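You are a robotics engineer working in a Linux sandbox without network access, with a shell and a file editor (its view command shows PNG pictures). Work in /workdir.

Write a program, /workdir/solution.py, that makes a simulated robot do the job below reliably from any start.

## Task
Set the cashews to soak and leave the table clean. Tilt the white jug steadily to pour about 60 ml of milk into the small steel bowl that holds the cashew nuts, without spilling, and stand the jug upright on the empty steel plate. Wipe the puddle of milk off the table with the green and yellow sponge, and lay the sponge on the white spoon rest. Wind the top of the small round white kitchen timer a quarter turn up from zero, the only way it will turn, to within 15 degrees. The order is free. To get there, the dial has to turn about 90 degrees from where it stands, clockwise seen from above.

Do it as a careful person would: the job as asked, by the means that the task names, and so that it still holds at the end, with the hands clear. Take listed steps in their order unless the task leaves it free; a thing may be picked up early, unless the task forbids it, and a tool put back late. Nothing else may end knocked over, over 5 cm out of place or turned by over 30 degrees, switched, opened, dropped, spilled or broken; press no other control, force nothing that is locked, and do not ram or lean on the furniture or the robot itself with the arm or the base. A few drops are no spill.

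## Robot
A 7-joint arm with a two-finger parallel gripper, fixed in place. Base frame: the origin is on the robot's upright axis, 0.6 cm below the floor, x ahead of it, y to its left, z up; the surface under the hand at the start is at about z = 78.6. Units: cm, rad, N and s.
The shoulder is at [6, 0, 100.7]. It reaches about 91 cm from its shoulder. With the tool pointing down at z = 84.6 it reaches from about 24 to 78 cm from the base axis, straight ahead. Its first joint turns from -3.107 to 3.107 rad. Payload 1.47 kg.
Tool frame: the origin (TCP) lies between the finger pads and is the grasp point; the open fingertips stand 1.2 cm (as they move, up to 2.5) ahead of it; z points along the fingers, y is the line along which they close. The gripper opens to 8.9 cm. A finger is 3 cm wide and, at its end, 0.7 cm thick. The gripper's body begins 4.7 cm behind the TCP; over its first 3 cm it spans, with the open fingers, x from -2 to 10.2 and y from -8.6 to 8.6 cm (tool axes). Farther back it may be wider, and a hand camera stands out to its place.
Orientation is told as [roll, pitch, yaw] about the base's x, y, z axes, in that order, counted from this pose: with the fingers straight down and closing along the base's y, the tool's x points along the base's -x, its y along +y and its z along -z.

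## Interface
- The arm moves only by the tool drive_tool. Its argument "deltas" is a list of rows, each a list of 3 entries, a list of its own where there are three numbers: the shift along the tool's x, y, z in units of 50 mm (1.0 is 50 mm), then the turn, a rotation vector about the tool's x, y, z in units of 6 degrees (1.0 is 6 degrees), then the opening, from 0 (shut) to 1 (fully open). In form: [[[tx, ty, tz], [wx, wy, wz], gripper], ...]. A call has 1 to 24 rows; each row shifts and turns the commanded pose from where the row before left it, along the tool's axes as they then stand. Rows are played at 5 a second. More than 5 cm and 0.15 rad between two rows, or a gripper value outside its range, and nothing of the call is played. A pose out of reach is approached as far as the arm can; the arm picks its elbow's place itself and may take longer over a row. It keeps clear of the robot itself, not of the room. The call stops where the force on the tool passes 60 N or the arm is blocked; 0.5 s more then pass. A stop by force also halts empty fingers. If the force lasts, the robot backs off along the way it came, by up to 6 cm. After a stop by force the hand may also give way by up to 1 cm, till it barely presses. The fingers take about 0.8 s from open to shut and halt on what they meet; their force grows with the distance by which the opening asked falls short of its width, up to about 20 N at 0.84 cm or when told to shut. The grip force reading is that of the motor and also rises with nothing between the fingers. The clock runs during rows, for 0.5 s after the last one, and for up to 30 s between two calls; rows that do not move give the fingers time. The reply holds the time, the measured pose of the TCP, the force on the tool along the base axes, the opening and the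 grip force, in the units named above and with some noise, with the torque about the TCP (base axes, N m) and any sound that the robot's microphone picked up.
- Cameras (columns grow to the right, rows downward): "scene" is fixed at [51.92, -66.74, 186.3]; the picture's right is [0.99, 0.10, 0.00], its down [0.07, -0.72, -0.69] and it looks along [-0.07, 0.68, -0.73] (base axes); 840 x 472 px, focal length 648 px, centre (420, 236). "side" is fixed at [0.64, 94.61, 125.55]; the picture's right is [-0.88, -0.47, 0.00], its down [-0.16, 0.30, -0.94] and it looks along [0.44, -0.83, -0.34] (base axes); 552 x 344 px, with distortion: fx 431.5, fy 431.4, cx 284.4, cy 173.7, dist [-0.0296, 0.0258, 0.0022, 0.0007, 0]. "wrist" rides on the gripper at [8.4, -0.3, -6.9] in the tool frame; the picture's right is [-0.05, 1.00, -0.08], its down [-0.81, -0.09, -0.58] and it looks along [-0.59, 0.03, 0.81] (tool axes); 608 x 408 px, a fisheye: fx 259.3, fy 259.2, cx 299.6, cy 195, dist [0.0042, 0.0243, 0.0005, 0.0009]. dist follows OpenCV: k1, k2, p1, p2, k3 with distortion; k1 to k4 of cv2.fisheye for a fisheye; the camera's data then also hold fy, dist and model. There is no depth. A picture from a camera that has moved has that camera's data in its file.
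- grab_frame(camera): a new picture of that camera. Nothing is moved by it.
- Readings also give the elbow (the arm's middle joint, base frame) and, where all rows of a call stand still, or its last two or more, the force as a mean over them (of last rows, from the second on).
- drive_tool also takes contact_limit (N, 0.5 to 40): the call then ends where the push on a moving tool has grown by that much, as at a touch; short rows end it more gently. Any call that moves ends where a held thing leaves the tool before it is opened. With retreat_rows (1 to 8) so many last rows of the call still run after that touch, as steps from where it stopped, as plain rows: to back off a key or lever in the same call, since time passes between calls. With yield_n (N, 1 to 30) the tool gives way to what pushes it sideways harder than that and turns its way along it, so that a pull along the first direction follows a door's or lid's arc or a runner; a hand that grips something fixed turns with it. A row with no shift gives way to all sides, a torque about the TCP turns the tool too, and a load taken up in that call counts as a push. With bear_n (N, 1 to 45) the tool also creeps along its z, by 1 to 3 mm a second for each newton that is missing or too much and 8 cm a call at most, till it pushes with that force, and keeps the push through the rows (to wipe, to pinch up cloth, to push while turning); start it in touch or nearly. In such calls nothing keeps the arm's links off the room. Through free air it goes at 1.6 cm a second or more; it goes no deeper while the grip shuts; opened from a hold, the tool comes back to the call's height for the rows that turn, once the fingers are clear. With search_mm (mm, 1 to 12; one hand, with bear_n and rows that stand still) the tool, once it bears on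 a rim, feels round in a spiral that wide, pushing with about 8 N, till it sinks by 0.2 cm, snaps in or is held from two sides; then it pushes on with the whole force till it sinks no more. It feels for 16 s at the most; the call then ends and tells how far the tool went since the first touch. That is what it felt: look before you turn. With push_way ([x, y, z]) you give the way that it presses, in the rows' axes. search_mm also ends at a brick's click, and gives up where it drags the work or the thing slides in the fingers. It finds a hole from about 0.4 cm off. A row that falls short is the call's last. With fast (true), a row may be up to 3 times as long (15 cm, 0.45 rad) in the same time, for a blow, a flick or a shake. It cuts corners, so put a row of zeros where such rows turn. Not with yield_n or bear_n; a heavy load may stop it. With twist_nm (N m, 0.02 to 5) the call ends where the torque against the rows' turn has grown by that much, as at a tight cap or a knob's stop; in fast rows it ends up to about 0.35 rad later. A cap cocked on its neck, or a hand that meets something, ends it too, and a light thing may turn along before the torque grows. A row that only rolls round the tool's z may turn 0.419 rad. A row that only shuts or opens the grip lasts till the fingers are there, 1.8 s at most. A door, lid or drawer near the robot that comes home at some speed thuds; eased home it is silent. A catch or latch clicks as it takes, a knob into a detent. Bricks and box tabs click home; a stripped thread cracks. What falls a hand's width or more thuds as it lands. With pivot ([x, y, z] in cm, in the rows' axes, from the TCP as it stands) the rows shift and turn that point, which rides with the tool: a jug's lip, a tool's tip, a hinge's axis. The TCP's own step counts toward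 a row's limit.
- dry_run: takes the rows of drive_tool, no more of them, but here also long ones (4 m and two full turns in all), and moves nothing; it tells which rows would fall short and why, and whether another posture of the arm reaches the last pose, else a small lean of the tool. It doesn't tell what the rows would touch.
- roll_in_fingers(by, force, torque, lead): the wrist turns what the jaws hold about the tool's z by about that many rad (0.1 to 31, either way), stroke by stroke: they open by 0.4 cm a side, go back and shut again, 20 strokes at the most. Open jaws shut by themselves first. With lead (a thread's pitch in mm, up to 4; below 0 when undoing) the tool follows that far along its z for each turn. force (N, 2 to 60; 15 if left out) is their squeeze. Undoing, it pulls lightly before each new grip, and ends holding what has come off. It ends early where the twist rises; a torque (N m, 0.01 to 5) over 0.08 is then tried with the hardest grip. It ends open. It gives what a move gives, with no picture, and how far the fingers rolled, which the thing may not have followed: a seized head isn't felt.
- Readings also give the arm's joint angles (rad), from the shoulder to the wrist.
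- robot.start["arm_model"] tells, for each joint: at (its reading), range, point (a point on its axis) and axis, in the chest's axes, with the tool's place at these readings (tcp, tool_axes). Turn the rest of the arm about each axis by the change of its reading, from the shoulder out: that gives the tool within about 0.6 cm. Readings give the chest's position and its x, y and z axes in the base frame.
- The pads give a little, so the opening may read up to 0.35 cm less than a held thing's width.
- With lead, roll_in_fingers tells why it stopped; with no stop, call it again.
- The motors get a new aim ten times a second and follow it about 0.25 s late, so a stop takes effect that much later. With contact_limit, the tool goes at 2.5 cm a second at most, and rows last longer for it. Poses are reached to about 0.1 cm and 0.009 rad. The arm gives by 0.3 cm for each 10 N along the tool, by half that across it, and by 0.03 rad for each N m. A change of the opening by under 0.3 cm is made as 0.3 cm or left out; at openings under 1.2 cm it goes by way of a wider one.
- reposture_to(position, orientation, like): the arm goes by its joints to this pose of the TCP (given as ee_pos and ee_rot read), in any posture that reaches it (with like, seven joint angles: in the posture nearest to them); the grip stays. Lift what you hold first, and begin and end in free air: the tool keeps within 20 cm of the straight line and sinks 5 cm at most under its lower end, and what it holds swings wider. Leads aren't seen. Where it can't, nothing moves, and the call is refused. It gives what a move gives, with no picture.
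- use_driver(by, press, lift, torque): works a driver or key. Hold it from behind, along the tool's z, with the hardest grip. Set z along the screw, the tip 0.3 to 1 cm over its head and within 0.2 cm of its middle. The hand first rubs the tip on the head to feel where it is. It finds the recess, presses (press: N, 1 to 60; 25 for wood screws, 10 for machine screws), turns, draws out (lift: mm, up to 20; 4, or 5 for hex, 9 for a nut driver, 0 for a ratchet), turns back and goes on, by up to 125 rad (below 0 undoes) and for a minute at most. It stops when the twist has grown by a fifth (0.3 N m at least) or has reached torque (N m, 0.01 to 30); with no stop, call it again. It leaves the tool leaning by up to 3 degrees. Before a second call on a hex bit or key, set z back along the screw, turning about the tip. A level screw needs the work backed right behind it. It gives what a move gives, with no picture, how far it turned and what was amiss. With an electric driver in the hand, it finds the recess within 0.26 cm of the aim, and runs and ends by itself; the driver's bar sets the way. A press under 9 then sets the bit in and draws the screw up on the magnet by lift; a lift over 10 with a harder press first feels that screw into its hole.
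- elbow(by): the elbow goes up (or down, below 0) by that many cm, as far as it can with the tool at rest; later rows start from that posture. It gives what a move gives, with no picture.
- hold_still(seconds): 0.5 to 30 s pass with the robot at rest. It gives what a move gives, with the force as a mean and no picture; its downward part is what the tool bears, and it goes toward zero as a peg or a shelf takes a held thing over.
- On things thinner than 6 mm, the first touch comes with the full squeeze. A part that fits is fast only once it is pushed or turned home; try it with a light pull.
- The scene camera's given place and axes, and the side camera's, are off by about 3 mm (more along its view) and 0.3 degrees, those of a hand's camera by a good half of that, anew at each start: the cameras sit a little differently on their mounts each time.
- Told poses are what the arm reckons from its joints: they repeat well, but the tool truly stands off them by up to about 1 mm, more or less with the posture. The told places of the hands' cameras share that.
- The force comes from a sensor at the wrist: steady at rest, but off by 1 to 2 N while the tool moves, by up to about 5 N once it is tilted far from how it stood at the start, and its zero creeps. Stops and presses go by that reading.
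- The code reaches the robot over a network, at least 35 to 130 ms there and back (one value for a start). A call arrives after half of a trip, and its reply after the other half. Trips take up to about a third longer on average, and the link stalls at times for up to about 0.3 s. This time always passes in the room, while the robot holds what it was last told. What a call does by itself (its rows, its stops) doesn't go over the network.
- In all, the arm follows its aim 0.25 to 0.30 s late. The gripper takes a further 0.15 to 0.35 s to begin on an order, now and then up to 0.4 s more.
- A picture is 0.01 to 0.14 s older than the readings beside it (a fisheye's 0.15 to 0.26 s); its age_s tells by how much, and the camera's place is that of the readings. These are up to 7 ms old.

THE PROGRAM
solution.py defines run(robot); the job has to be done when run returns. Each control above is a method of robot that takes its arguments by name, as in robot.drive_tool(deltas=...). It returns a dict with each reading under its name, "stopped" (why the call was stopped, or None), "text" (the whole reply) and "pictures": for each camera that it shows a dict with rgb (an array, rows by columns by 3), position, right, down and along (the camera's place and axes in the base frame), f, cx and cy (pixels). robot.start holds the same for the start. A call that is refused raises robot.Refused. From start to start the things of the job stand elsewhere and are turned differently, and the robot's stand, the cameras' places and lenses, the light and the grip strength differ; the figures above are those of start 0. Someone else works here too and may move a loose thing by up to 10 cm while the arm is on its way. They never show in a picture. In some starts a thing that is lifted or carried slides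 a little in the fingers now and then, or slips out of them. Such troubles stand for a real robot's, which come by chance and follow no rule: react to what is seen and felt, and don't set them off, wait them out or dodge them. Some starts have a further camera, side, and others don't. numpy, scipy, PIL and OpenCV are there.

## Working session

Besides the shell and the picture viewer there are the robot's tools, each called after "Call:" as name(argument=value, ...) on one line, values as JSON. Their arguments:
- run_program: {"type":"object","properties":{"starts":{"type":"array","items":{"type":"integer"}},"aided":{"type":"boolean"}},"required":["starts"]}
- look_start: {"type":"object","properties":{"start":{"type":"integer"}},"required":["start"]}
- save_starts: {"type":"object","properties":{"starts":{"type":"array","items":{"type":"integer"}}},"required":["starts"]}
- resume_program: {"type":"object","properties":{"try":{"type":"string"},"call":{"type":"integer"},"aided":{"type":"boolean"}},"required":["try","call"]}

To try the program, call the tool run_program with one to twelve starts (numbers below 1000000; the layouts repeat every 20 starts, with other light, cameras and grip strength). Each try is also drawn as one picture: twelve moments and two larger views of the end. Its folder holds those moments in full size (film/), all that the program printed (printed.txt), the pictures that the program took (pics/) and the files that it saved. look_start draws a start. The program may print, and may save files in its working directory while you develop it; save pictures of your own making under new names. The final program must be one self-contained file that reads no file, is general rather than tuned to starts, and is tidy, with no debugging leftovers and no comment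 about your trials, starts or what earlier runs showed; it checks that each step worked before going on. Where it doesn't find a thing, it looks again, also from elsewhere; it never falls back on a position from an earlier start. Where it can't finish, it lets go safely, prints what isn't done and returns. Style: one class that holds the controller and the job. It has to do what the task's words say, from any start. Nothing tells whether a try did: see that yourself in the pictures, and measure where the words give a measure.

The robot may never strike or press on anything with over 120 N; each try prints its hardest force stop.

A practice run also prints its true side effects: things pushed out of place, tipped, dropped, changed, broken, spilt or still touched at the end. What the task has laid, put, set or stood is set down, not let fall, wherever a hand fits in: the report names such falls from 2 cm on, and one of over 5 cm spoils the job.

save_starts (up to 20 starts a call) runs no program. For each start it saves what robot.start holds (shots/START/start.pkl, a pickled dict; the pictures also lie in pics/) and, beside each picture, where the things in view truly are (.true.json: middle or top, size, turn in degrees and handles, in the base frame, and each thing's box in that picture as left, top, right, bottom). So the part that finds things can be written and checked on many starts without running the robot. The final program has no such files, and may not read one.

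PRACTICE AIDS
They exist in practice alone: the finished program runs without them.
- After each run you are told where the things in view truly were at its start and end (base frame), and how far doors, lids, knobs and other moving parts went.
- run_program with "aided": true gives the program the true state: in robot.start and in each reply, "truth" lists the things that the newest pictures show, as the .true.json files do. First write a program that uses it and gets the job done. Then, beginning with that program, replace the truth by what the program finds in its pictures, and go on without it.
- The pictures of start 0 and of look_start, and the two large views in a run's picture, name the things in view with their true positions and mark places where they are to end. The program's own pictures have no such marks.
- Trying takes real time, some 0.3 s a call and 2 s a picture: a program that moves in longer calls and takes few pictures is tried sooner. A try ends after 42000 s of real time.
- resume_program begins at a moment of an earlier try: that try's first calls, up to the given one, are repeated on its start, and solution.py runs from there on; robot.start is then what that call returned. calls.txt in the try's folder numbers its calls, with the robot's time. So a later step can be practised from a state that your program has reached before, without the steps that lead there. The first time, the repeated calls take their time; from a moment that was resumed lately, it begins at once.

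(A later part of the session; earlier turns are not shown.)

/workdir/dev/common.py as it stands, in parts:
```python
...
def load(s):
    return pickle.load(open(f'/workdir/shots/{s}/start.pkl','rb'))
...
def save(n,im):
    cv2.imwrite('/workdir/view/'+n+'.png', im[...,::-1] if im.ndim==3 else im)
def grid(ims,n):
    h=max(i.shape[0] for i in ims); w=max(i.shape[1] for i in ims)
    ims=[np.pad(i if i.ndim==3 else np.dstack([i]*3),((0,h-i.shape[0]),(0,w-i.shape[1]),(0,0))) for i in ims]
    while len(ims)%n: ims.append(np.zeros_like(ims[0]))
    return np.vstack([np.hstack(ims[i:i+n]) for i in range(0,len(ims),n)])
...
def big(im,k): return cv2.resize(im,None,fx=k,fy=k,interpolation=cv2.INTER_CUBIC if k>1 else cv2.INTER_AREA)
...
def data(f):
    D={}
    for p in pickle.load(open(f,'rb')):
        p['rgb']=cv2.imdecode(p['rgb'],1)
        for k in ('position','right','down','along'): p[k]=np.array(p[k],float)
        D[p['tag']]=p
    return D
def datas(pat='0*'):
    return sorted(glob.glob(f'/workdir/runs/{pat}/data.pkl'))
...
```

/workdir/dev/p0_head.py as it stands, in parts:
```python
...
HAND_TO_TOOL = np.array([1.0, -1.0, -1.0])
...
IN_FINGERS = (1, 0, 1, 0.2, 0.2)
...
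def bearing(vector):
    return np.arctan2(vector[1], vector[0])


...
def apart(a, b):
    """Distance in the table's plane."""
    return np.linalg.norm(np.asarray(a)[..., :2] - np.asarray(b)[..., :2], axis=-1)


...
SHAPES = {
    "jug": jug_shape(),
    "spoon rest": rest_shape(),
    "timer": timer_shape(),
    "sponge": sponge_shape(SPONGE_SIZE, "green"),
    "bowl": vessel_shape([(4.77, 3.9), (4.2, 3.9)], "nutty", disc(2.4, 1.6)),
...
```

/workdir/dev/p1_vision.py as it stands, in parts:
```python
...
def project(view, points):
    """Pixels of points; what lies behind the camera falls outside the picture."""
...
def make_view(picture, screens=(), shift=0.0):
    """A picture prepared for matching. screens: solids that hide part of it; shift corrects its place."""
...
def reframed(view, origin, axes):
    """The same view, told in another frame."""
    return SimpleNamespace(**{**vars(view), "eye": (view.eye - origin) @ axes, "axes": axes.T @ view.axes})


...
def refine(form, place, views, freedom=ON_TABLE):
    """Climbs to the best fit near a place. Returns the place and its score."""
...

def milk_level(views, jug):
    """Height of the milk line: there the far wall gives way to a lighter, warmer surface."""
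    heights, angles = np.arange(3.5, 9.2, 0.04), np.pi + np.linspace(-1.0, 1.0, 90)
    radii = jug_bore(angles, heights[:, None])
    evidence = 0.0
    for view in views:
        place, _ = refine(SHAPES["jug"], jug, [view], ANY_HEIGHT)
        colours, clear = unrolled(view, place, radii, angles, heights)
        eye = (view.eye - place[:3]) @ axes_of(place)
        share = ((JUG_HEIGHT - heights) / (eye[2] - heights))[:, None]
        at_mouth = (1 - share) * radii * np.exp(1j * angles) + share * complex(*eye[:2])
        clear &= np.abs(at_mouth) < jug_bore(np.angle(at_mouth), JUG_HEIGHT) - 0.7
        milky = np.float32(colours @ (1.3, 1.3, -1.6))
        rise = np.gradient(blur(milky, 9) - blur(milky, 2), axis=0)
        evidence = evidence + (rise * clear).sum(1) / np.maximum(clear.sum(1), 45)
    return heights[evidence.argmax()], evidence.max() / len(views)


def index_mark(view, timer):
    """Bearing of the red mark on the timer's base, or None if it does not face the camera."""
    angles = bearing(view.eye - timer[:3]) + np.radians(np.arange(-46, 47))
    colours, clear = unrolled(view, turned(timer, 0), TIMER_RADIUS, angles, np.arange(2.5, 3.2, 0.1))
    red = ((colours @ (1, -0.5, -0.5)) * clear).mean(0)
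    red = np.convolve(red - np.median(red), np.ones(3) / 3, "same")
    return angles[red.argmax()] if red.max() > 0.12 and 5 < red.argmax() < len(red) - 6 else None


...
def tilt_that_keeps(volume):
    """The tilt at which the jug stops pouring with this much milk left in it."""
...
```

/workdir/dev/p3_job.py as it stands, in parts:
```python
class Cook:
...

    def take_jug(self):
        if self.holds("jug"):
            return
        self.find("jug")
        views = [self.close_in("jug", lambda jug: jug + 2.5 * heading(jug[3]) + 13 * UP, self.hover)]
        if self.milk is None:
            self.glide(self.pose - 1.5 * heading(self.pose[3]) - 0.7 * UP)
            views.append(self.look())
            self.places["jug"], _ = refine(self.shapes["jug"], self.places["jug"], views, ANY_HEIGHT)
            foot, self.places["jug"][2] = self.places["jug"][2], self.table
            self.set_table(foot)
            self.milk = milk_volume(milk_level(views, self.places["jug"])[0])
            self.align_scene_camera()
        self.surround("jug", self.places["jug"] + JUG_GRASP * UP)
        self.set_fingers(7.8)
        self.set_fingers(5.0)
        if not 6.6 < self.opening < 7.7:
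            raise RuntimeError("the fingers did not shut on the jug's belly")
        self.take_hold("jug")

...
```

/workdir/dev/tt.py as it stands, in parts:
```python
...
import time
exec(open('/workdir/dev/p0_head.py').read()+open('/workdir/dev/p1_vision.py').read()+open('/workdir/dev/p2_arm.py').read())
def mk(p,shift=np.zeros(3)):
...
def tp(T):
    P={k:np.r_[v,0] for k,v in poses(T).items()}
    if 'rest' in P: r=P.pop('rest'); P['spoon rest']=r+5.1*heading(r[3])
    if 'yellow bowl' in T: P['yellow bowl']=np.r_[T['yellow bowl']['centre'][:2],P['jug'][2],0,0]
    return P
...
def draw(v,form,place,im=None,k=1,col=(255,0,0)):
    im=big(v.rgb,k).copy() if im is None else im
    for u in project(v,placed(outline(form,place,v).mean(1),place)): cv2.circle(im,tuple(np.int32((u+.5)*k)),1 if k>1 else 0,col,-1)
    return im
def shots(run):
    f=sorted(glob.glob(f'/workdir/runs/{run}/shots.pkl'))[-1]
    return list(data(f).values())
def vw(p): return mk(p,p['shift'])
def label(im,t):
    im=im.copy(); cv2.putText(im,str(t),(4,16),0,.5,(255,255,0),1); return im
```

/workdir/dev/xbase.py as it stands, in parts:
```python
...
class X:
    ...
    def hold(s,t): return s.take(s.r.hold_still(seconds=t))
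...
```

Call:
resume_program(try="011_start40", call=75, aided=true)

```text
start 40: the program ran to its end; ended at 129 s after 36 calls; force stops 0; side effects: milk jug tipped; milk jug is still touched; picture: runs/012_start40/film.png
truly, at the start (base frame, cm): milk jug middle [61.3, 1.1, 83.6], turned -166.0 degrees; cashew bowl middle [50.1, 13.7, 80.6], turned -180.0 degrees; steel serving plate middle [70.8, 27.8, 79.8], turned -42.0 degrees; sponge middle [38.4, 38.8, 80.2]; spoon rest middle [59.7, 42.2, 80.0], turned -149.0 degrees; dial middle [25.7, 32.6, 83.4], turned to 0.0 degrees (shut 0.0, open 355.0); kitchen timer middle [25.7, 32.6, 80.3], turned 8.0 degrees; cashew middle [50.0, 15.8, 79.4], turned 112.0 degrees; cashew middle [47.9, 13.6, 79.4], turned -162.0 degrees; cashew middle [49.6, 13.7, 79.4], turned -153.0 degrees; cashew middle [50.9, 14.1, 79.5], turned 24.0 degrees; cashew middle [52.2, 13.8, 79.4], turned 21.0 degrees; cashew middle [50.1, 11.7, 79.4], turned -68.0 degrees; plantain slice middle [45.0, 48.1, 79.9]; plantain slice middle [44.7, 51.1, 80.3]; plantain slice middle [48.4, 49.9, 79.5]
truly, at the end (base frame, cm): milk jug middle [55.9, 6.5, 87.7], turned -53.0 degrees; cashew bowl middle [50.1, 13.7, 80.6], turned -180.0 degrees; steel serving plate middle [70.8, 27.8, 79.8], turned -42.0 degrees; sponge middle [38.4, 38.8, 80.2]; spoon rest middle [59.7, 42.2, 80.0], turned -149.0 degrees; dial middle [25.7, 32.6, 83.4], turned to 0.0 degrees (shut 0.0, open 355.0); cashew middle [50.7, 13.7, 79.6], turned 2.0 degrees; cashew middle [48.2, 15.2, 79.4], turned 149.0 degrees; wooden spatula middle [87.0, 22.0, 79.1], turned 44.0 degrees; kitchen timer middle [25.7, 32.6, 80.3], turned 8.0 degrees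; plantain slice middle [45.0, 48.1, 79.9]; plantain slice middle [52.0, 50.2, 79.8]; plantain slice middle [48.4, 49.9, 79.5]; spoon middle [80.5, 40.9, 79.5], turned 131.0 degrees; plantain slice middle [44.7, 51.1, 80.3]
truly, parts that move: dial turns from 0 (shut) to 355 (open) degrees: 0 at the start, 0 to 0 on the way, 0 at the end; power key slides from 0 (shut) to 1 (open) mm: -0 at the start, -0 to -0 on the way, -0 at the end; menu key slides from 0 (shut) to 1 (open) mm: -0 at the start, -0 to -0 on the way, -0 at the end
125.2
```

```bash
cd /workdir; ls runs/012_start40; cat > /tmp/a.py <<'E'
import sys; sys.path.insert(0,'/workdir/dev')
from tt import *
S=pickle.load(open('/workdir/runs/012_start40/s.pkl','rb'))
p=[p for p in shots('011_start40') if p['tag']==13][0]
b=p['places']['bowl']; u=project(make_view(p),b[:3]+[0,0,4]).astype(int)
ims=[label(big(s[1][u[1]-40:u[1]+35,u[0]-50:u[0]+35],3),i) for i,s in enumerate(S) if i%2==0]
save('a',grid(ims,6))
for s in S[::3]: print(s[0],[(t['centre'],t.get('yaw')) for t in s[2]])
E
python /tmp/a.py
```

```text
calls.txt
film
film.png
pics
printed.txt
s.pkl
solution.py
None [([50.1, 13.7, 80.6], -180.0), ([52.7, 13.3, 79.6], -176.0), ([49.4, 11.9, 79.6], -19.0), ([50.7, 13.7, 79.6], 2.0), ([48.4, 12.9, 79.4], 7.0), ([51.4, 15.7, 79.4], -6.0), ([48.2, 15.2, 79.4], 149.0)]
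None [([50.1, 13.7, 80.6], -180.0), ([52.7, 13.3, 79.6], -176.0), ([49.4, 11.9, 79.6], -19.0), ([50.7, 13.7, 79.6], 2.0), ([48.4, 12.9, 79.4], 7.0), ([51.4, 15.7, 79.4], -6.0), ([48.2, 15.2, 79.4], 149.0)]
None [([50.1, 13.7, 80.6], -180.0), ([52.7, 13.3, 79.6], -176.0), ([49.4, 11.9, 79.6], -19.0), ([50.7, 13.7, 79.6], 2.0), ([48.4, 12.9, 79.4], 7.0), ([51.4, 15.7, 79.4], -6.0), ([48.2, 15.2, 79.4], 149.0)]
None [([50.1, 13.7, 80.6], -180.0), ([52.7, 13.3, 79.6], -176.0), ([49.4, 11.9, 79.6], -19.0), ([50.7, 13.7, 79.6], 2.0), ([48.4, 12.9, 79.4], 7.0), ([51.4, 15.7, 79.4], -6.0), ([48.2, 15.2, 79.4], 149.0)]
None [([50.1, 13.7, 80.6], -180.0), ([52.7, 13.3, 79.6], -176.0), ([49.4, 11.9, 79.6], -19.0), ([50.7, 13.7, 79.6], 2.0), ([48.4, 12.9, 79.4], 7.0), ([51.4, 15.7, 79.4], -6.0), ([48.2, 15.2, 79.4], 149.0)]
None [([50.1, 13.7, 80.6], -180.0), ([52.7, 13.3, 79.6], -176.0), ([49.4, 11.9, 79.6], -19.0), ([50.7, 13.7, 79.6], 2.0), ([48.4, 12.9, 79.4], 7.0), ([51.4, 15.7, 79.4], -6.0), ([48.2, 15.2, 79.4], 149.0)]
None [([50.1, 13.7, 80.6], -180.0), ([52.7, 13.3, 79.6], -176.0), ([49.4, 11.9, 79.6], -19.0), ([50.7, 13.7, 79.6], 2.0), ([48.4, 12.9, 79.4], 7.0), ([51.4, 15.7, 79.4], -6.0), ([48.2, 15.2, 79.4], 149.0)]
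None [([50.1, 13.7, 80.6], -180.0), ([52.7, 13.3, 79.6], -176.0), ([49.4, 11.9, 79.6], -19.0), ([50.7, 13.7, 79.6], 2.0), ([48.4, 12.9, 79.4], 7.0), ([51.4, 15.7, 79.4], -6.0), ([48.2, 15.2, 79.4], 149.0)]
None [([50.1, 13.7, 80.6], -180.0), ([52.7, 13.3, 79.6], -176.0), ([49.4, 11.9, 79.6], -19.0), ([50.7, 13.7, 79.6], 2.0), ([48.4, 12.9, 79.4], 7.0), ([51.4, 15.7, 79.4], -6.0), ([48.2, 15.2, 79.4], 149.0)]
None [([50.1, 13.7, 80.6], -180.0), ([52.7, 13.3, 79.6], -176.0), ([49.4, 11.9, 79.6], -19.0), ([50.7, 13.7, 79.6], 2.0), ([48.4, 12.9, 79.4], 7.0), ([51.4, 15.7, 79.4], -6.0), ([48.2, 15.2, 79.4], 149.0)]
None [([50.1, 13.7, 80.6], -180.0), ([52.7, 13.3, 79.6], -176.0), ([49.4, 11.9, 79.6], -19.0), ([50.7, 13.7, 79.6], 2.0), ([48.4, 12.9, 79.4], 7.0), ([51.4, 15.7, 79.4], -6.0), ([48.2, 15.2, 79.4], 149.0)]
None [([50.1, 13.7, 80.6], -180.0), ([52.7, 13.3, 79.6], -176.0), ([49.4, 11.9, 79.6], -19.0), ([50.7, 13.7, 79.6], 2.0), ([48.4, 12.9, 79.4], 7.0), ([51.4, 15.7, 79.4], -6.0), ([48.2, 15.2, 79.4], 149.0)]
```

View /workdir/view/a.png

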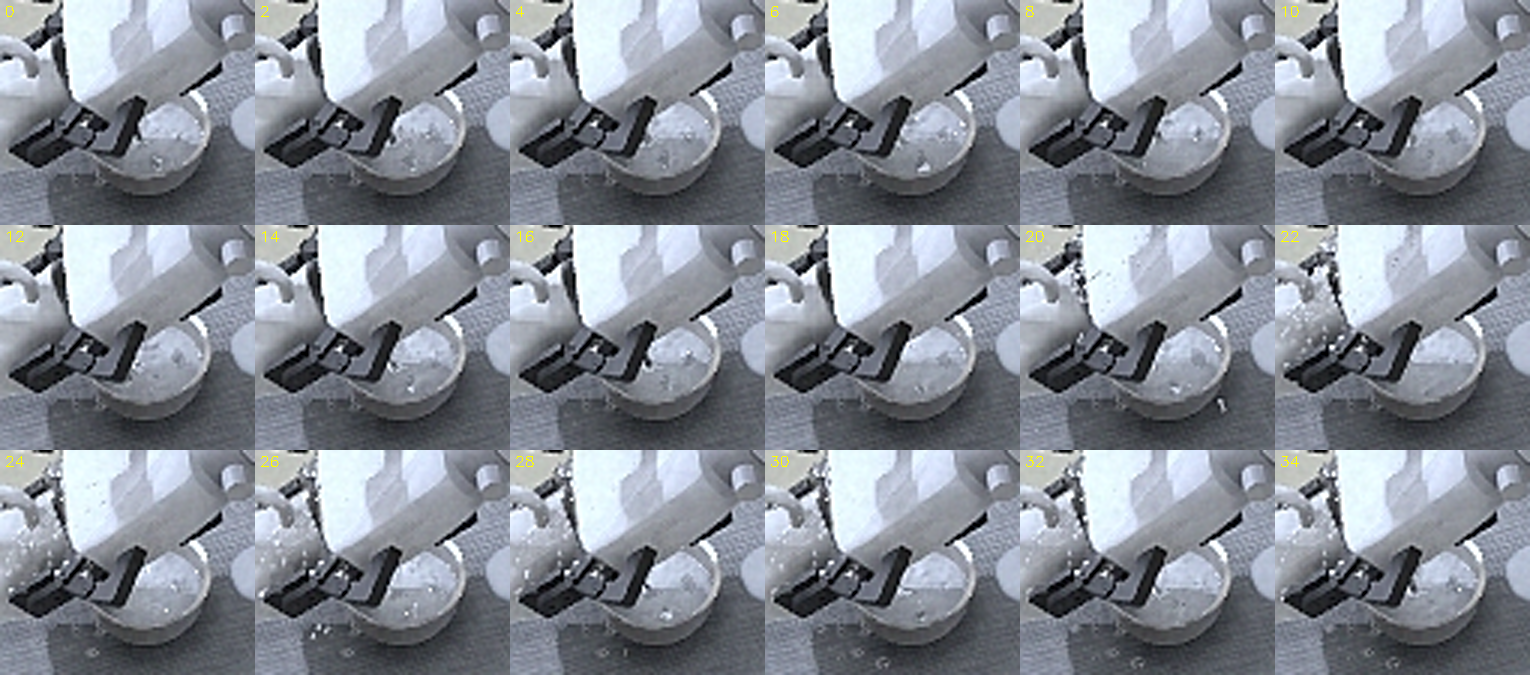

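```bash
cd /workdir/dev
cat > /tmp/a.py <<'E'
import sys; sys.path.insert(0,'/workdir/dev')
from tt import *
main=['milk jug','cashew bowl','steel serving plate','sponge','spoon rest','dial','puddle']
from collections import defaultdict
R=defaultdict(list)
for f in datas('00[89]*'):
    D=data(f); T={}
    for p in D.values():
        t=p['truth']
        T.update(t if isinstance(t,dict) and 'things' not in t else {x['name']:x for x in (t['things'] if isinstance(t,dict) else t)})
    for n,t in T.items():
        if 'centre' in t:
            d=min([(round(float(apart(t['centre'],T[m]['centre']))),m[:8]) for m in main if m in T and m!=n])
            R[n].append((round(float(np.hypot(*t['centre'][:2]))),round(np.degrees(bearing(t['centre']))),d,t.get('size')))
for n,r in R.items():
    print(n,len(r),'r',min(x[0] for x in r),max(x[0] for x in r),'az',min(x[1] for x in r),max(x[1] for x in r),'near',sorted(x[2] for x in r)[:3],r[0][3])
print(T['puddle'])
S=shots('011_start48')
V=[vw(dict(p,shift=S[5]['shift'])) for p in S[:3]]
P=tp(S[-1]['truth']); j=S[12]['places'].get('jug'); print(j,S[3]['places'].keys(),S[3]['table'])
print(refine(SHAPES['jug'],j,V),[refine(SHAPES['jug'],j,[v])[1] for v in V])
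save('a',grid([draw(v,SHAPES['jug'],j) for v in V]+[p['rgb'] for p in S[3:12]],4)[::2,::2].copy())
E
python /tmp/a.py; sed -n 1,30p ../runs/011_start48/calls.txt | tr '\n' ';'
```

```text
milk jug 20 r 42 64 az -52 10 near [(12, 'cashew b'), (13, 'cashew b'), (14, 'cashew b')] [11.5, 7.5, 10.0]
cashew bowl 20 r 39 60 az -33 20 near [(10, 'puddle'), (11, 'puddle'), (12, 'milk jug')] [9.6, 9.4, 4.1]
steel serving plate 20 r 67 78 az -24 28 near [(17, 'cashew b'), (17, 'cashew b'), (17, 'spoon re')] [21.0, 20.7, 2.4]
sponge 20 r 32 55 az 5 66 near [(12, 'dial'), (12, 'puddle'), (13, 'dial')] None
spoon rest 20 r 64 75 az -10 41 near [(17, 'steel se'), (17, 'steel se'), (17, 'steel se')] [21.8, 9.5, 2.8]
dial 20 r 36 58 az 38 88 near [(12, 'sponge'), (13, 'sponge'), (14, 'sponge')] None
kitchen timer 20 r 36 58 az 38 88 near [(0, 'dial'), (0, 'dial'), (0, 'dial')] [6.2, 6.2, 3.4]
power key 20 r 62 70 az 30 78 near [(11, 'dial'), (11, 'dial'), (12, 'dial')] None
menu key 20 r 63 71 az 32 79 near [(11, 'dial'), (12, 'dial'), (12, 'dial')] None
up key 20 r 64 72 az 34 81 near [(11, 'dial'), (12, 'dial'), (12, 'dial')] None
puddle 20 r 37 47 az -17 33 near [(10, 'cashew b'), (11, 'cashew b'), (12, 'cashew b')] None
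plantain slice 20 r 59 74 az 9 60 near [(15, 'spoon re'), (16, 'sponge'), (16, 'sponge')] None
yellow bowl 20 r 64 72 az 6 55 near [(16, 'sponge'), (16, 'sponge'), (16, 'sponge')] [20.2, 20.2, 5.2]
cashew 20 r 37 60 az -31 22 near [(1, 'cashew b'), (1, 'cashew b'), (1, 'cashew b')] [1.4, 2.4, 0.8]
wooden spatula 20 r 79 91 az -33 20 near [(14, 'steel se'), (15, 'steel se'), (15, 'steel se')] [29.7, 5.7, 1.1]
spoon 5 r 84 90 az -13 29 near [(16, 'steel se'), (16, 'steel se'), (16, 'steel se')] [18.9, 3.9, 1.8]
teaspoon 1 r 97 97 az 25 25 near [(22, 'steel se')] [14.0, 2.9, 1.4]
induction cooker 8 r 81 88 az 31 79 near [(28, 'dial'), (29, 'dial'), (29, 'dial')] [31.0, 38.3, 6.0]
red kadai pan 5 r 86 91 az 30 77 near [(32, 'dial'), (33, 'dial'), (33, 'dial')] [32.6, 24.2, 9.2]
down key 15 r 71 79 az 41 88 near [(18, 'dial'), (19, 'dial'), (20, 'dial')] None
timer key 14 r 72 79 az 42 90 near [(20, 'dial'), (21, 'dial'), (22, 'dial')] None
lock key 12 r 74 81 az 44 91 near [(22, 'dial'), (23, 'dial'), (24, 'dial')] None
{'centre': [34.2, 19.2, 78.9]}
[ 34.         -21.92        77.2          5.01854825   0.        ] dict_keys(['yellow bowl', 'sponge', 'spoon rest', 'plate', 'timer', 'bowl']) 77.19999999999997
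(array([ 34.04      , -21.96      ,  77.2       ,   4.97054825,
         0.        ]), 0.31537485122680664) [0.0, 0.033855732530355453, 0.41209137439727783]
1 3.5 s reposture_to;2 4.6 s hold_still;3 4.7 s grab_frame;4 6.4 s reposture_to;5 7.5 s hold_still;6 7.6 s grab_frame;7 9.5 s reposture_to;8 10.6 s hold_still;9 10.7 s grab_frame;10 23.4 s reposture_to;11 24.5 s hold_still;12 24.6 s grab_frame;13 26.4 s reposture_to;14 27.5 s hold_still;15 27.6 s grab_frame;16 29.3 s reposture_to;17 30.4 s hold_still;18 30.5 s grab_frame;19 37.6 s drive_tool;20 38.7 s hold_still;21 38.8 s grab_frame;22 41.3 s reposture_to;23 42.4 s hold_still;24 42.5 s grab_frame;25 45.0 s reposture_to;26 46.1 s hold_still;27 46.2 s grab_frame;28 49.7 s reposture_to;29 50.8 s hold_still;30 50.9 s grab_frame;
```

View /workdir/view/a.png

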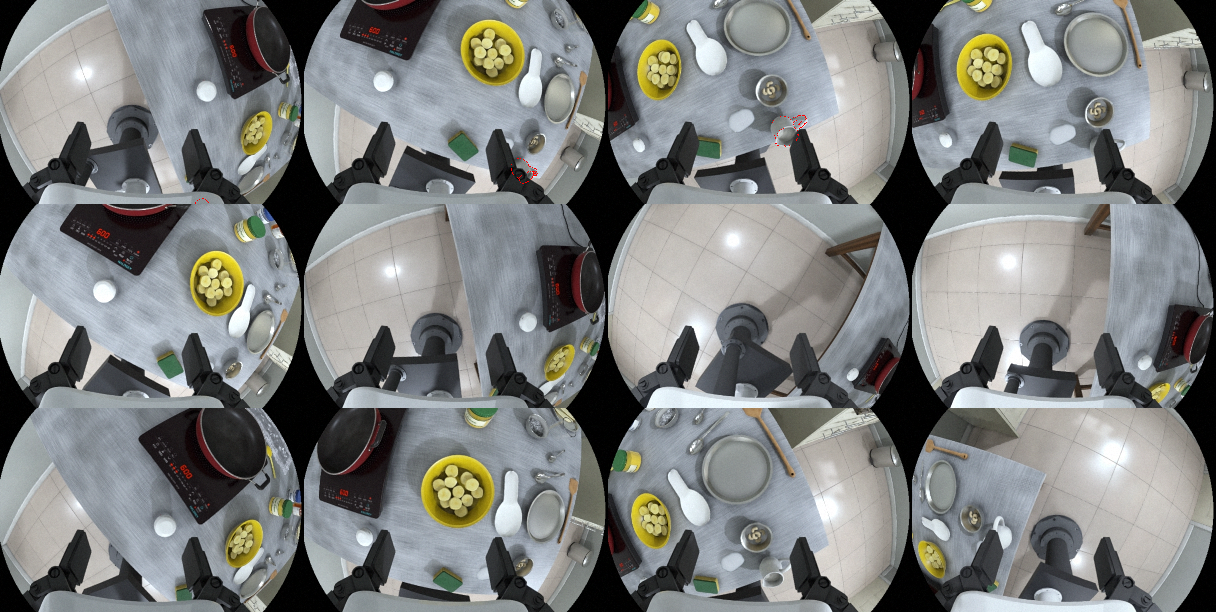

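```bash
cd /workdir/dev; cat > /tmp/a.py <<'E'
import sys; sys.path.insert(0,'/workdir/dev')
from tt import *
ims=[]
for s in (20,28):
    S=shots(f'010_start{s}')
    W=[p for p in S if 'wipe_puddle' in p['by'] or 'lay_sponge' in p['by']]
    print([(p['tag'],p['by'][-2:]) for p in W])
    a=[p for p in W if 'find_puddle' in p['by']][0]; b=[p for p in W if p['by'][-2]=='wipe_puddle'][-1]; c=[p for p in W if 'lay_sponge' in p['by']][0]
    ims+=[a['rgb'],b['rgb'],c['rgb']]
save('a',grid(ims,3))
E
python /tmp/a.py; grep -n -A40 find_puddle ../runs/010_start28/log.txt | grep -v fit_in_hand | cut -c1-190 | head -50
```

```text
[(15, ['find_puddle', 'look']), (16, ['find', 'look']), (17, ['close_in', 'look']), (18, ['surround', 'look']), (19, ['take_hold', 'look']), (20, ['check_hold', 'look']), (21, ['wipe_puddle', 'look']), (22, ['wipe_puddle', 'look']), (23, ['close_in', 'look']), (24, ['close_in', 'look']), (25, ['close_in', 'look']), (26, ['close_in', 'look']), (27, ['close_in', 'look']), (29, ['close_in', 'look']), (30, ['close_in', 'look']), (31, ['close_in', 'look']), (32, ['close_in', 'look']), (33, ['close_in', 'look']), (35, ['close_in', 'look']), (36, ['close_in', 'look']), (37, ['close_in', 'look']), (38, ['close_in', 'look']), (39, ['close_in', 'look']), (41, ['close_in', 'look']), (42, ['close_in', 'look']), (43, ['close_in', 'look']), (44, ['close_in', 'look']), (45, ['close_in', 'look']), (47, ['close_in', 'look']), (48, ['close_in', 'look']), (49, ['close_in', 'look']), (50, ['close_in', 'look']), (51, ['close_in', 'look'])]
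[(15, ['find_puddle', 'look']), (16, ['find', 'look']), (17, ['close_in', 'look']), (18, ['surround', 'look']), (19, ['take_hold', 'look']), (20, ['check_hold', 'look']), (21, ['wipe_puddle', 'look']), (22, ['wipe_puddle', 'look']), (23, ['close_in', 'look']), (24, ['close_in', 'look']), (25, ['check_hold', 'look']), (26, ['lay_sponge', 'look'])]
46:143.6 #15 find_puddle -> 
47-146.9 #16 track sponge -> 0.06 [32.64, 4.48, 77.32, 1.2, 0.0]
48-152.3 #17 track sponge -> 0.25 [32.72, 4.28, 77.32, 1.19, 0.0]
49-154.2 #17 set_fingers 7.8 ->  9.35 [0.0, 0.2, 0.0] 7.81 0.1
50-159.4 #18 surround sponge -> 
51-161.3 #18 set_fingers 4.6 ->  3.54 [-0.6, 0.2, 4.0] 4.83 7.4
53-162.4 #19 take_hold sponge ->  [0.04, -0.0, -3.54, -0.0, -0.0] op 4.83 8.2 true [0.14, 0.09, -1.86] None lean 0.29
55-167.8 #20 check_hold -> True [0.0, 0.0, -4.1, -0.01, -0.02] op 4.8 6.3 true [0.16, 0.04, -2.2] None lean 0.17
56-  stopped stopped in row 13: the force on the tool changed by as much as was asked; the commanded pose now lies on the row's line, as far along as the tool got [38.74, -9.98, 81.09, 1.48,
57-173.1 #21 touch_down 2.0 3 ->  3.77 [-0.3, 0.4, 2.0] 4.83 6.9
58-  off [0.28, -0.08, -0.36, 0.0, 0.0] [0.08, -0.11, -0.4, 2.69, -0.03, 0.56, -1.77] {'bear_n': 5} [2.8, 0.0, 4.5]
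59-  off [-0.35, 0.09, -0.26, 0.0, -0.0] [0.07, -0.22, -0.38, 2.66, -0.09, 0.7, -1.72] {} [-0.3, -0.4, 0.2]
60-188.7 #22 wipe_puddle -> 
61-193.4 #23 track spoon rest -> 12.31 [61.28, -6.88, 77.32, 0.15, 0.0]
62-195.7 #24 track spoon rest -> 0.14 [61.36, -6.88, 77.32, 6.42, 0.0]
82-199.8 #25 check_hold -> False [0.0, 0.0, -4.1, -0.01, -0.02] op 4.8 5.8 true [0.09, 0.07, -2.2] None lean 1.6
83-  stopped stopped in row 12: the force on the tool changed by as much as was asked; the commanded pose now lies on the row's line, as far along as the tool got [60.82, -6.93, 82.38, 0.14,
84-204.2 #25 touch_down 3.0 2.5 ->  5.06 [0.0, 0.3, 1.2] 4.83 6.2
85-206.0 #25 set_fingers 8.9 ->  5.01 [-0.1, 0.3, -0.1] 8.9 0.0
86-209.3 #26 track sponge -> 1.0 [60.23, -6.4, 78.28, 0.1, 0.0]
```

View /workdir/view/a.png

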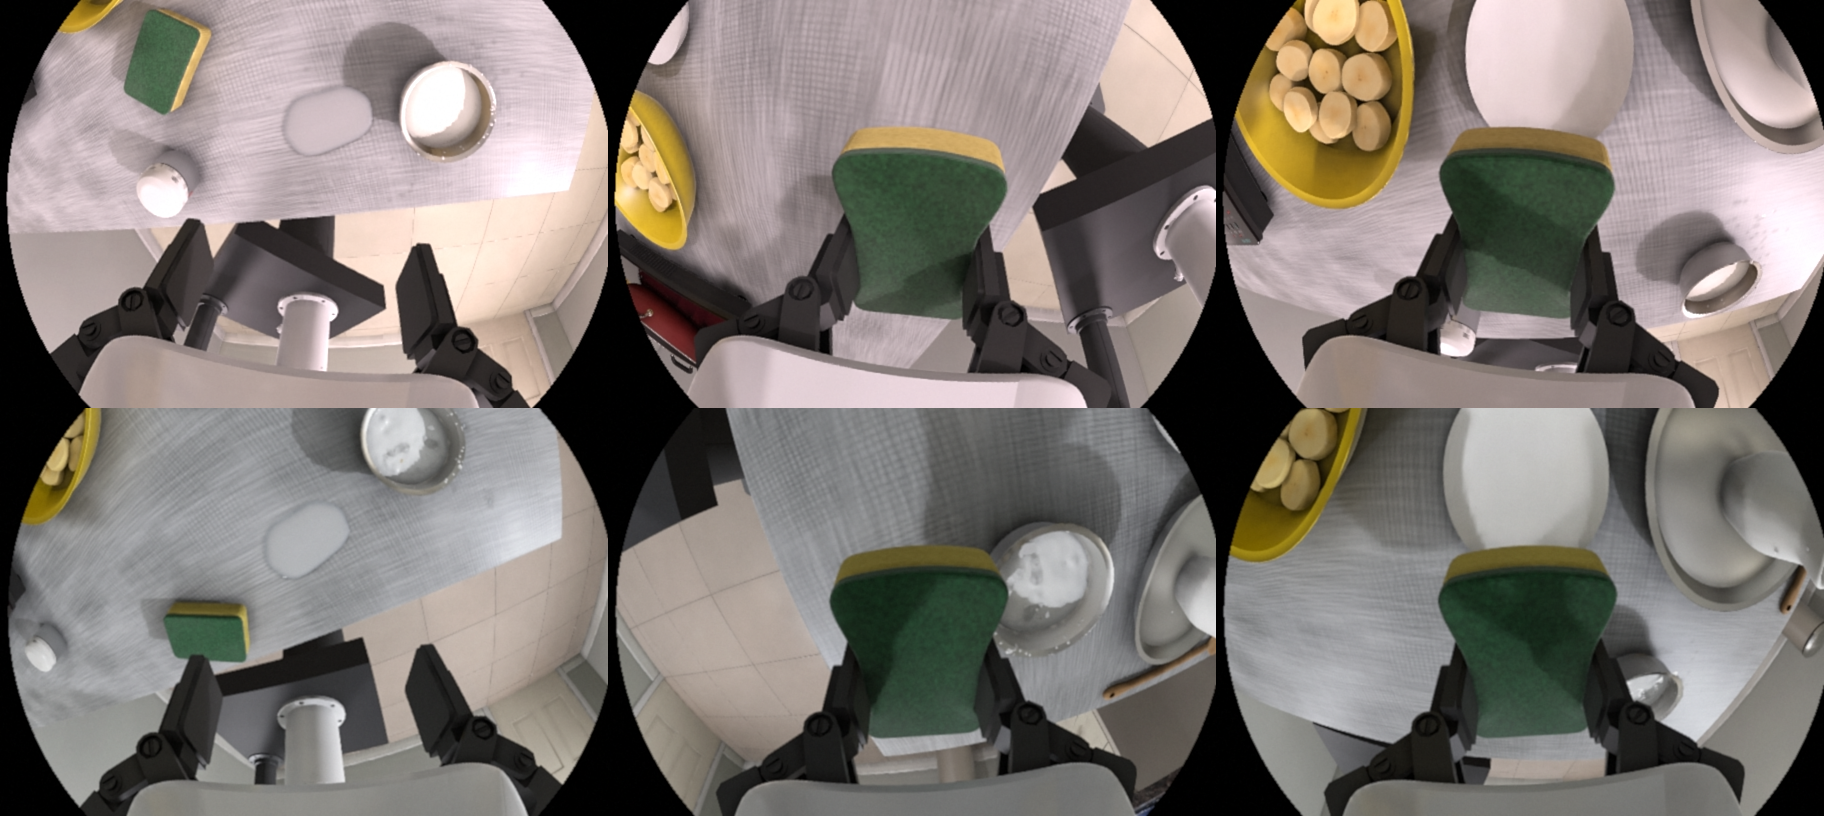

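```bash
cd /workdir/dev; cat > /tmp/a.py <<'E'
import sys; sys.path.insert(0,'/workdir/dev')
from tt import *
import tt
src=open('/workdir/dev/p1_vision.py').read(); i=src.index('def milk_level'); j=src.index('def index_mark')
exec(src[i:j].replace('milk_level','ml').replace('return heights[evidence.argmax()], evidence.max() / len(views)','return heights,evidence/len(views)'))
def pk(V,j):
    h,e=ml(V,j); k=e.argmax(); f=np.abs(h-h[k])>.5; return '%.2f/%.3f/%.2f@%.1f'%(h[k],e[k],e[f].max()/e[k],h[f][e[f].argmax()])
for s in (40,41,42,43,44,45,46,48):
    S=shots(f'011_start{s}')
    k=[i for i,p in enumerate(S) if p['by'][-2:]==['take_jug','look']][0]
    V=[vw(S[k-1]),vw(S[k])]; j=S[k+1]['places']['jug']
    W=[vw(S[-4]),vw(S[-3]),vw(S[-2])]; j2=S[-1]['places']['jug']
    print(s,pk(V[:1],j),pk(V[1:],j),'|',*[pk([w],j2) for w in W])
    out=[]
    for p in S:
        if p['by'][-2:][:1] in (['check_hold'],['take_hold']):
            t,R=p['tool']; F=R*HAND_TO_TOOL; v=reframed(vw(p),t,F); c=(np.array(p['truth']['milk jug']['centre'])-t)@F-[1.83,0,5]
            f,sc=max((refine(SHAPES['jug'],np.array([x,0,z,0,0.]),[v],(1,0,1,.2,0)) for x in (0,) for z in (-6.15,-7.3)),key=lambda f:f[1])
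            g,s2=refine(SHAPES['jug'],f,[v],IN_FINGERS)
            out.append('%.1f,%.1f(%.1f) %.2f+%.2f'%(f[0]-c[0],f[2]-c[2],c[2],sc,s2-sc))
    print('   ',' | '.join(out))
print([round(np.degrees(tilt_that_keeps(v)),1) for v in (211,151,146,136)])
E
python /tmp/a.py
```

```text
40 7.34/0.044/0.04@8.5 7.38/0.035/0.03@8.5 | 5.26/0.005/0.75@3.6 5.02/0.008/0.33@8.6 4.90/0.006/0.50@4.3
    0.1,-0.0(-6.1) 0.57+0.02 | 0.1,0.1(-6.1) 0.44+0.12 | 0.1,0.1(-6.1) 0.53+0.11 | 0.0,-0.0(-6.2) 0.50+-0.01 | -0.0,-0.1(-6.1) 0.40+0.02
41 7.34/0.019/0.03@6.2 7.42/0.023/0.04@8.7 | 4.14/0.004/0.89@5.2 5.06/0.012/0.23@4.2 5.02/0.008/0.46@4.2
    0.1,-0.0(-6.1) 0.54+0.02 | 0.1,-0.0(-6.1) 0.47+0.03 | -0.1,-0.1(-6.1) 0.51+0.00 | -0.0,-0.1(-6.0) 0.55+0.03 | 0.0,0.1(-6.0) 0.46+-0.00
42 7.42/0.025/0.14@8.8 7.38/0.024/0.13@8.7 | 4.82/0.008/0.65@3.6 4.98/0.031/0.15@8.7 4.90/0.020/0.21@8.6
    -0.0,-0.1(-6.1) 0.57+0.02 | -0.0,-0.1(-6.1) 0.60+0.01 | -0.1,0.0(-6.2) 0.59+0.03 | -0.0,-0.0(-6.2) 0.61+0.03 | -0.0,-0.0(-6.1) 0.47+0.00
43 7.42/0.024/0.07@5.0 7.42/0.019/0.07@4.7 | 8.62/0.006/0.56@4.1 5.02/0.026/0.35@8.6 4.98/0.021/0.20@8.6
    -0.1,-0.1(-6.1) 0.59+-0.01 | -0.0,-0.1(-6.1) 0.55+0.01 | -0.1,-0.1(-6.1) 0.54+-0.01 | -0.1,-0.1(-6.1) 0.48+0.01 | -0.1,-0.1(-6.1) 0.44+0.00
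44 7.34/0.031/0.18@8.6 7.34/0.023/0.18@8.5 | 3.66/0.008/0.77@4.3 4.62/0.019/0.18@3.9 4.58/0.015/0.23@3.6
    -0.0,0.0(-6.2) 0.46+0.01 | -0.0,-0.0(-6.2) 0.37+0.03 | -0.1,-0.2(-6.2) 0.33+0.08 | -0.0,-0.0(-6.2) 0.54+0.02 | 0.1,0.1(-7.3) 0.35+0.08
45 7.34/0.018/0.07@8.4 7.30/0.016/0.12@8.5 | 3.62/0.004/0.81@8.5 4.74/0.010/0.31@6.2 4.82/0.019/0.24@6.1
    -0.0,-0.1(-6.0) 0.45+0.02 | -0.2,-0.1(-7.2) 0.45+0.00 | -0.1,-0.1(-7.2) 0.47+-0.01 | -0.1,0.0(-7.2) 0.60+0.01 | -0.0,-0.1(-7.2) 0.40+0.00
46 7.38/0.030/0.04@8.7 7.34/0.034/0.12@8.5 | 5.06/0.011/0.48@4.0 4.94/0.016/0.34@6.8 4.98/0.013/0.36@4.1
    -0.1,-0.0(-6.2) 0.60+0.00 | -0.0,-0.1(-6.2) 0.57+0.02 | -0.1,-0.1(-6.2) 0.62+0.03 | -0.1,-0.1(-6.2) 0.60+-0.01 | -0.0,0.2(-6.2) 0.44+0.01
48 7.42/0.032/0.05@5.2 7.42/0.028/0.04@8.5 | 7.98/0.005/0.85@8.5 5.02/0.016/0.24@6.6 4.90/0.013/0.27@8.5
    -0.0,0.1(-6.3) 0.63+0.02 | 0.0,0.1(-6.3) 0.58+0.03 | 0.0,0.1(-6.3) 0.63+-0.01 | -0.0,-0.0(-6.2) 0.56+0.01 | 0.0,0.3(-6.3) 0.49+-0.00
[np.float64(40.5), np.float64(54.8), np.float64(55.7), np.float64(57.5)]
```

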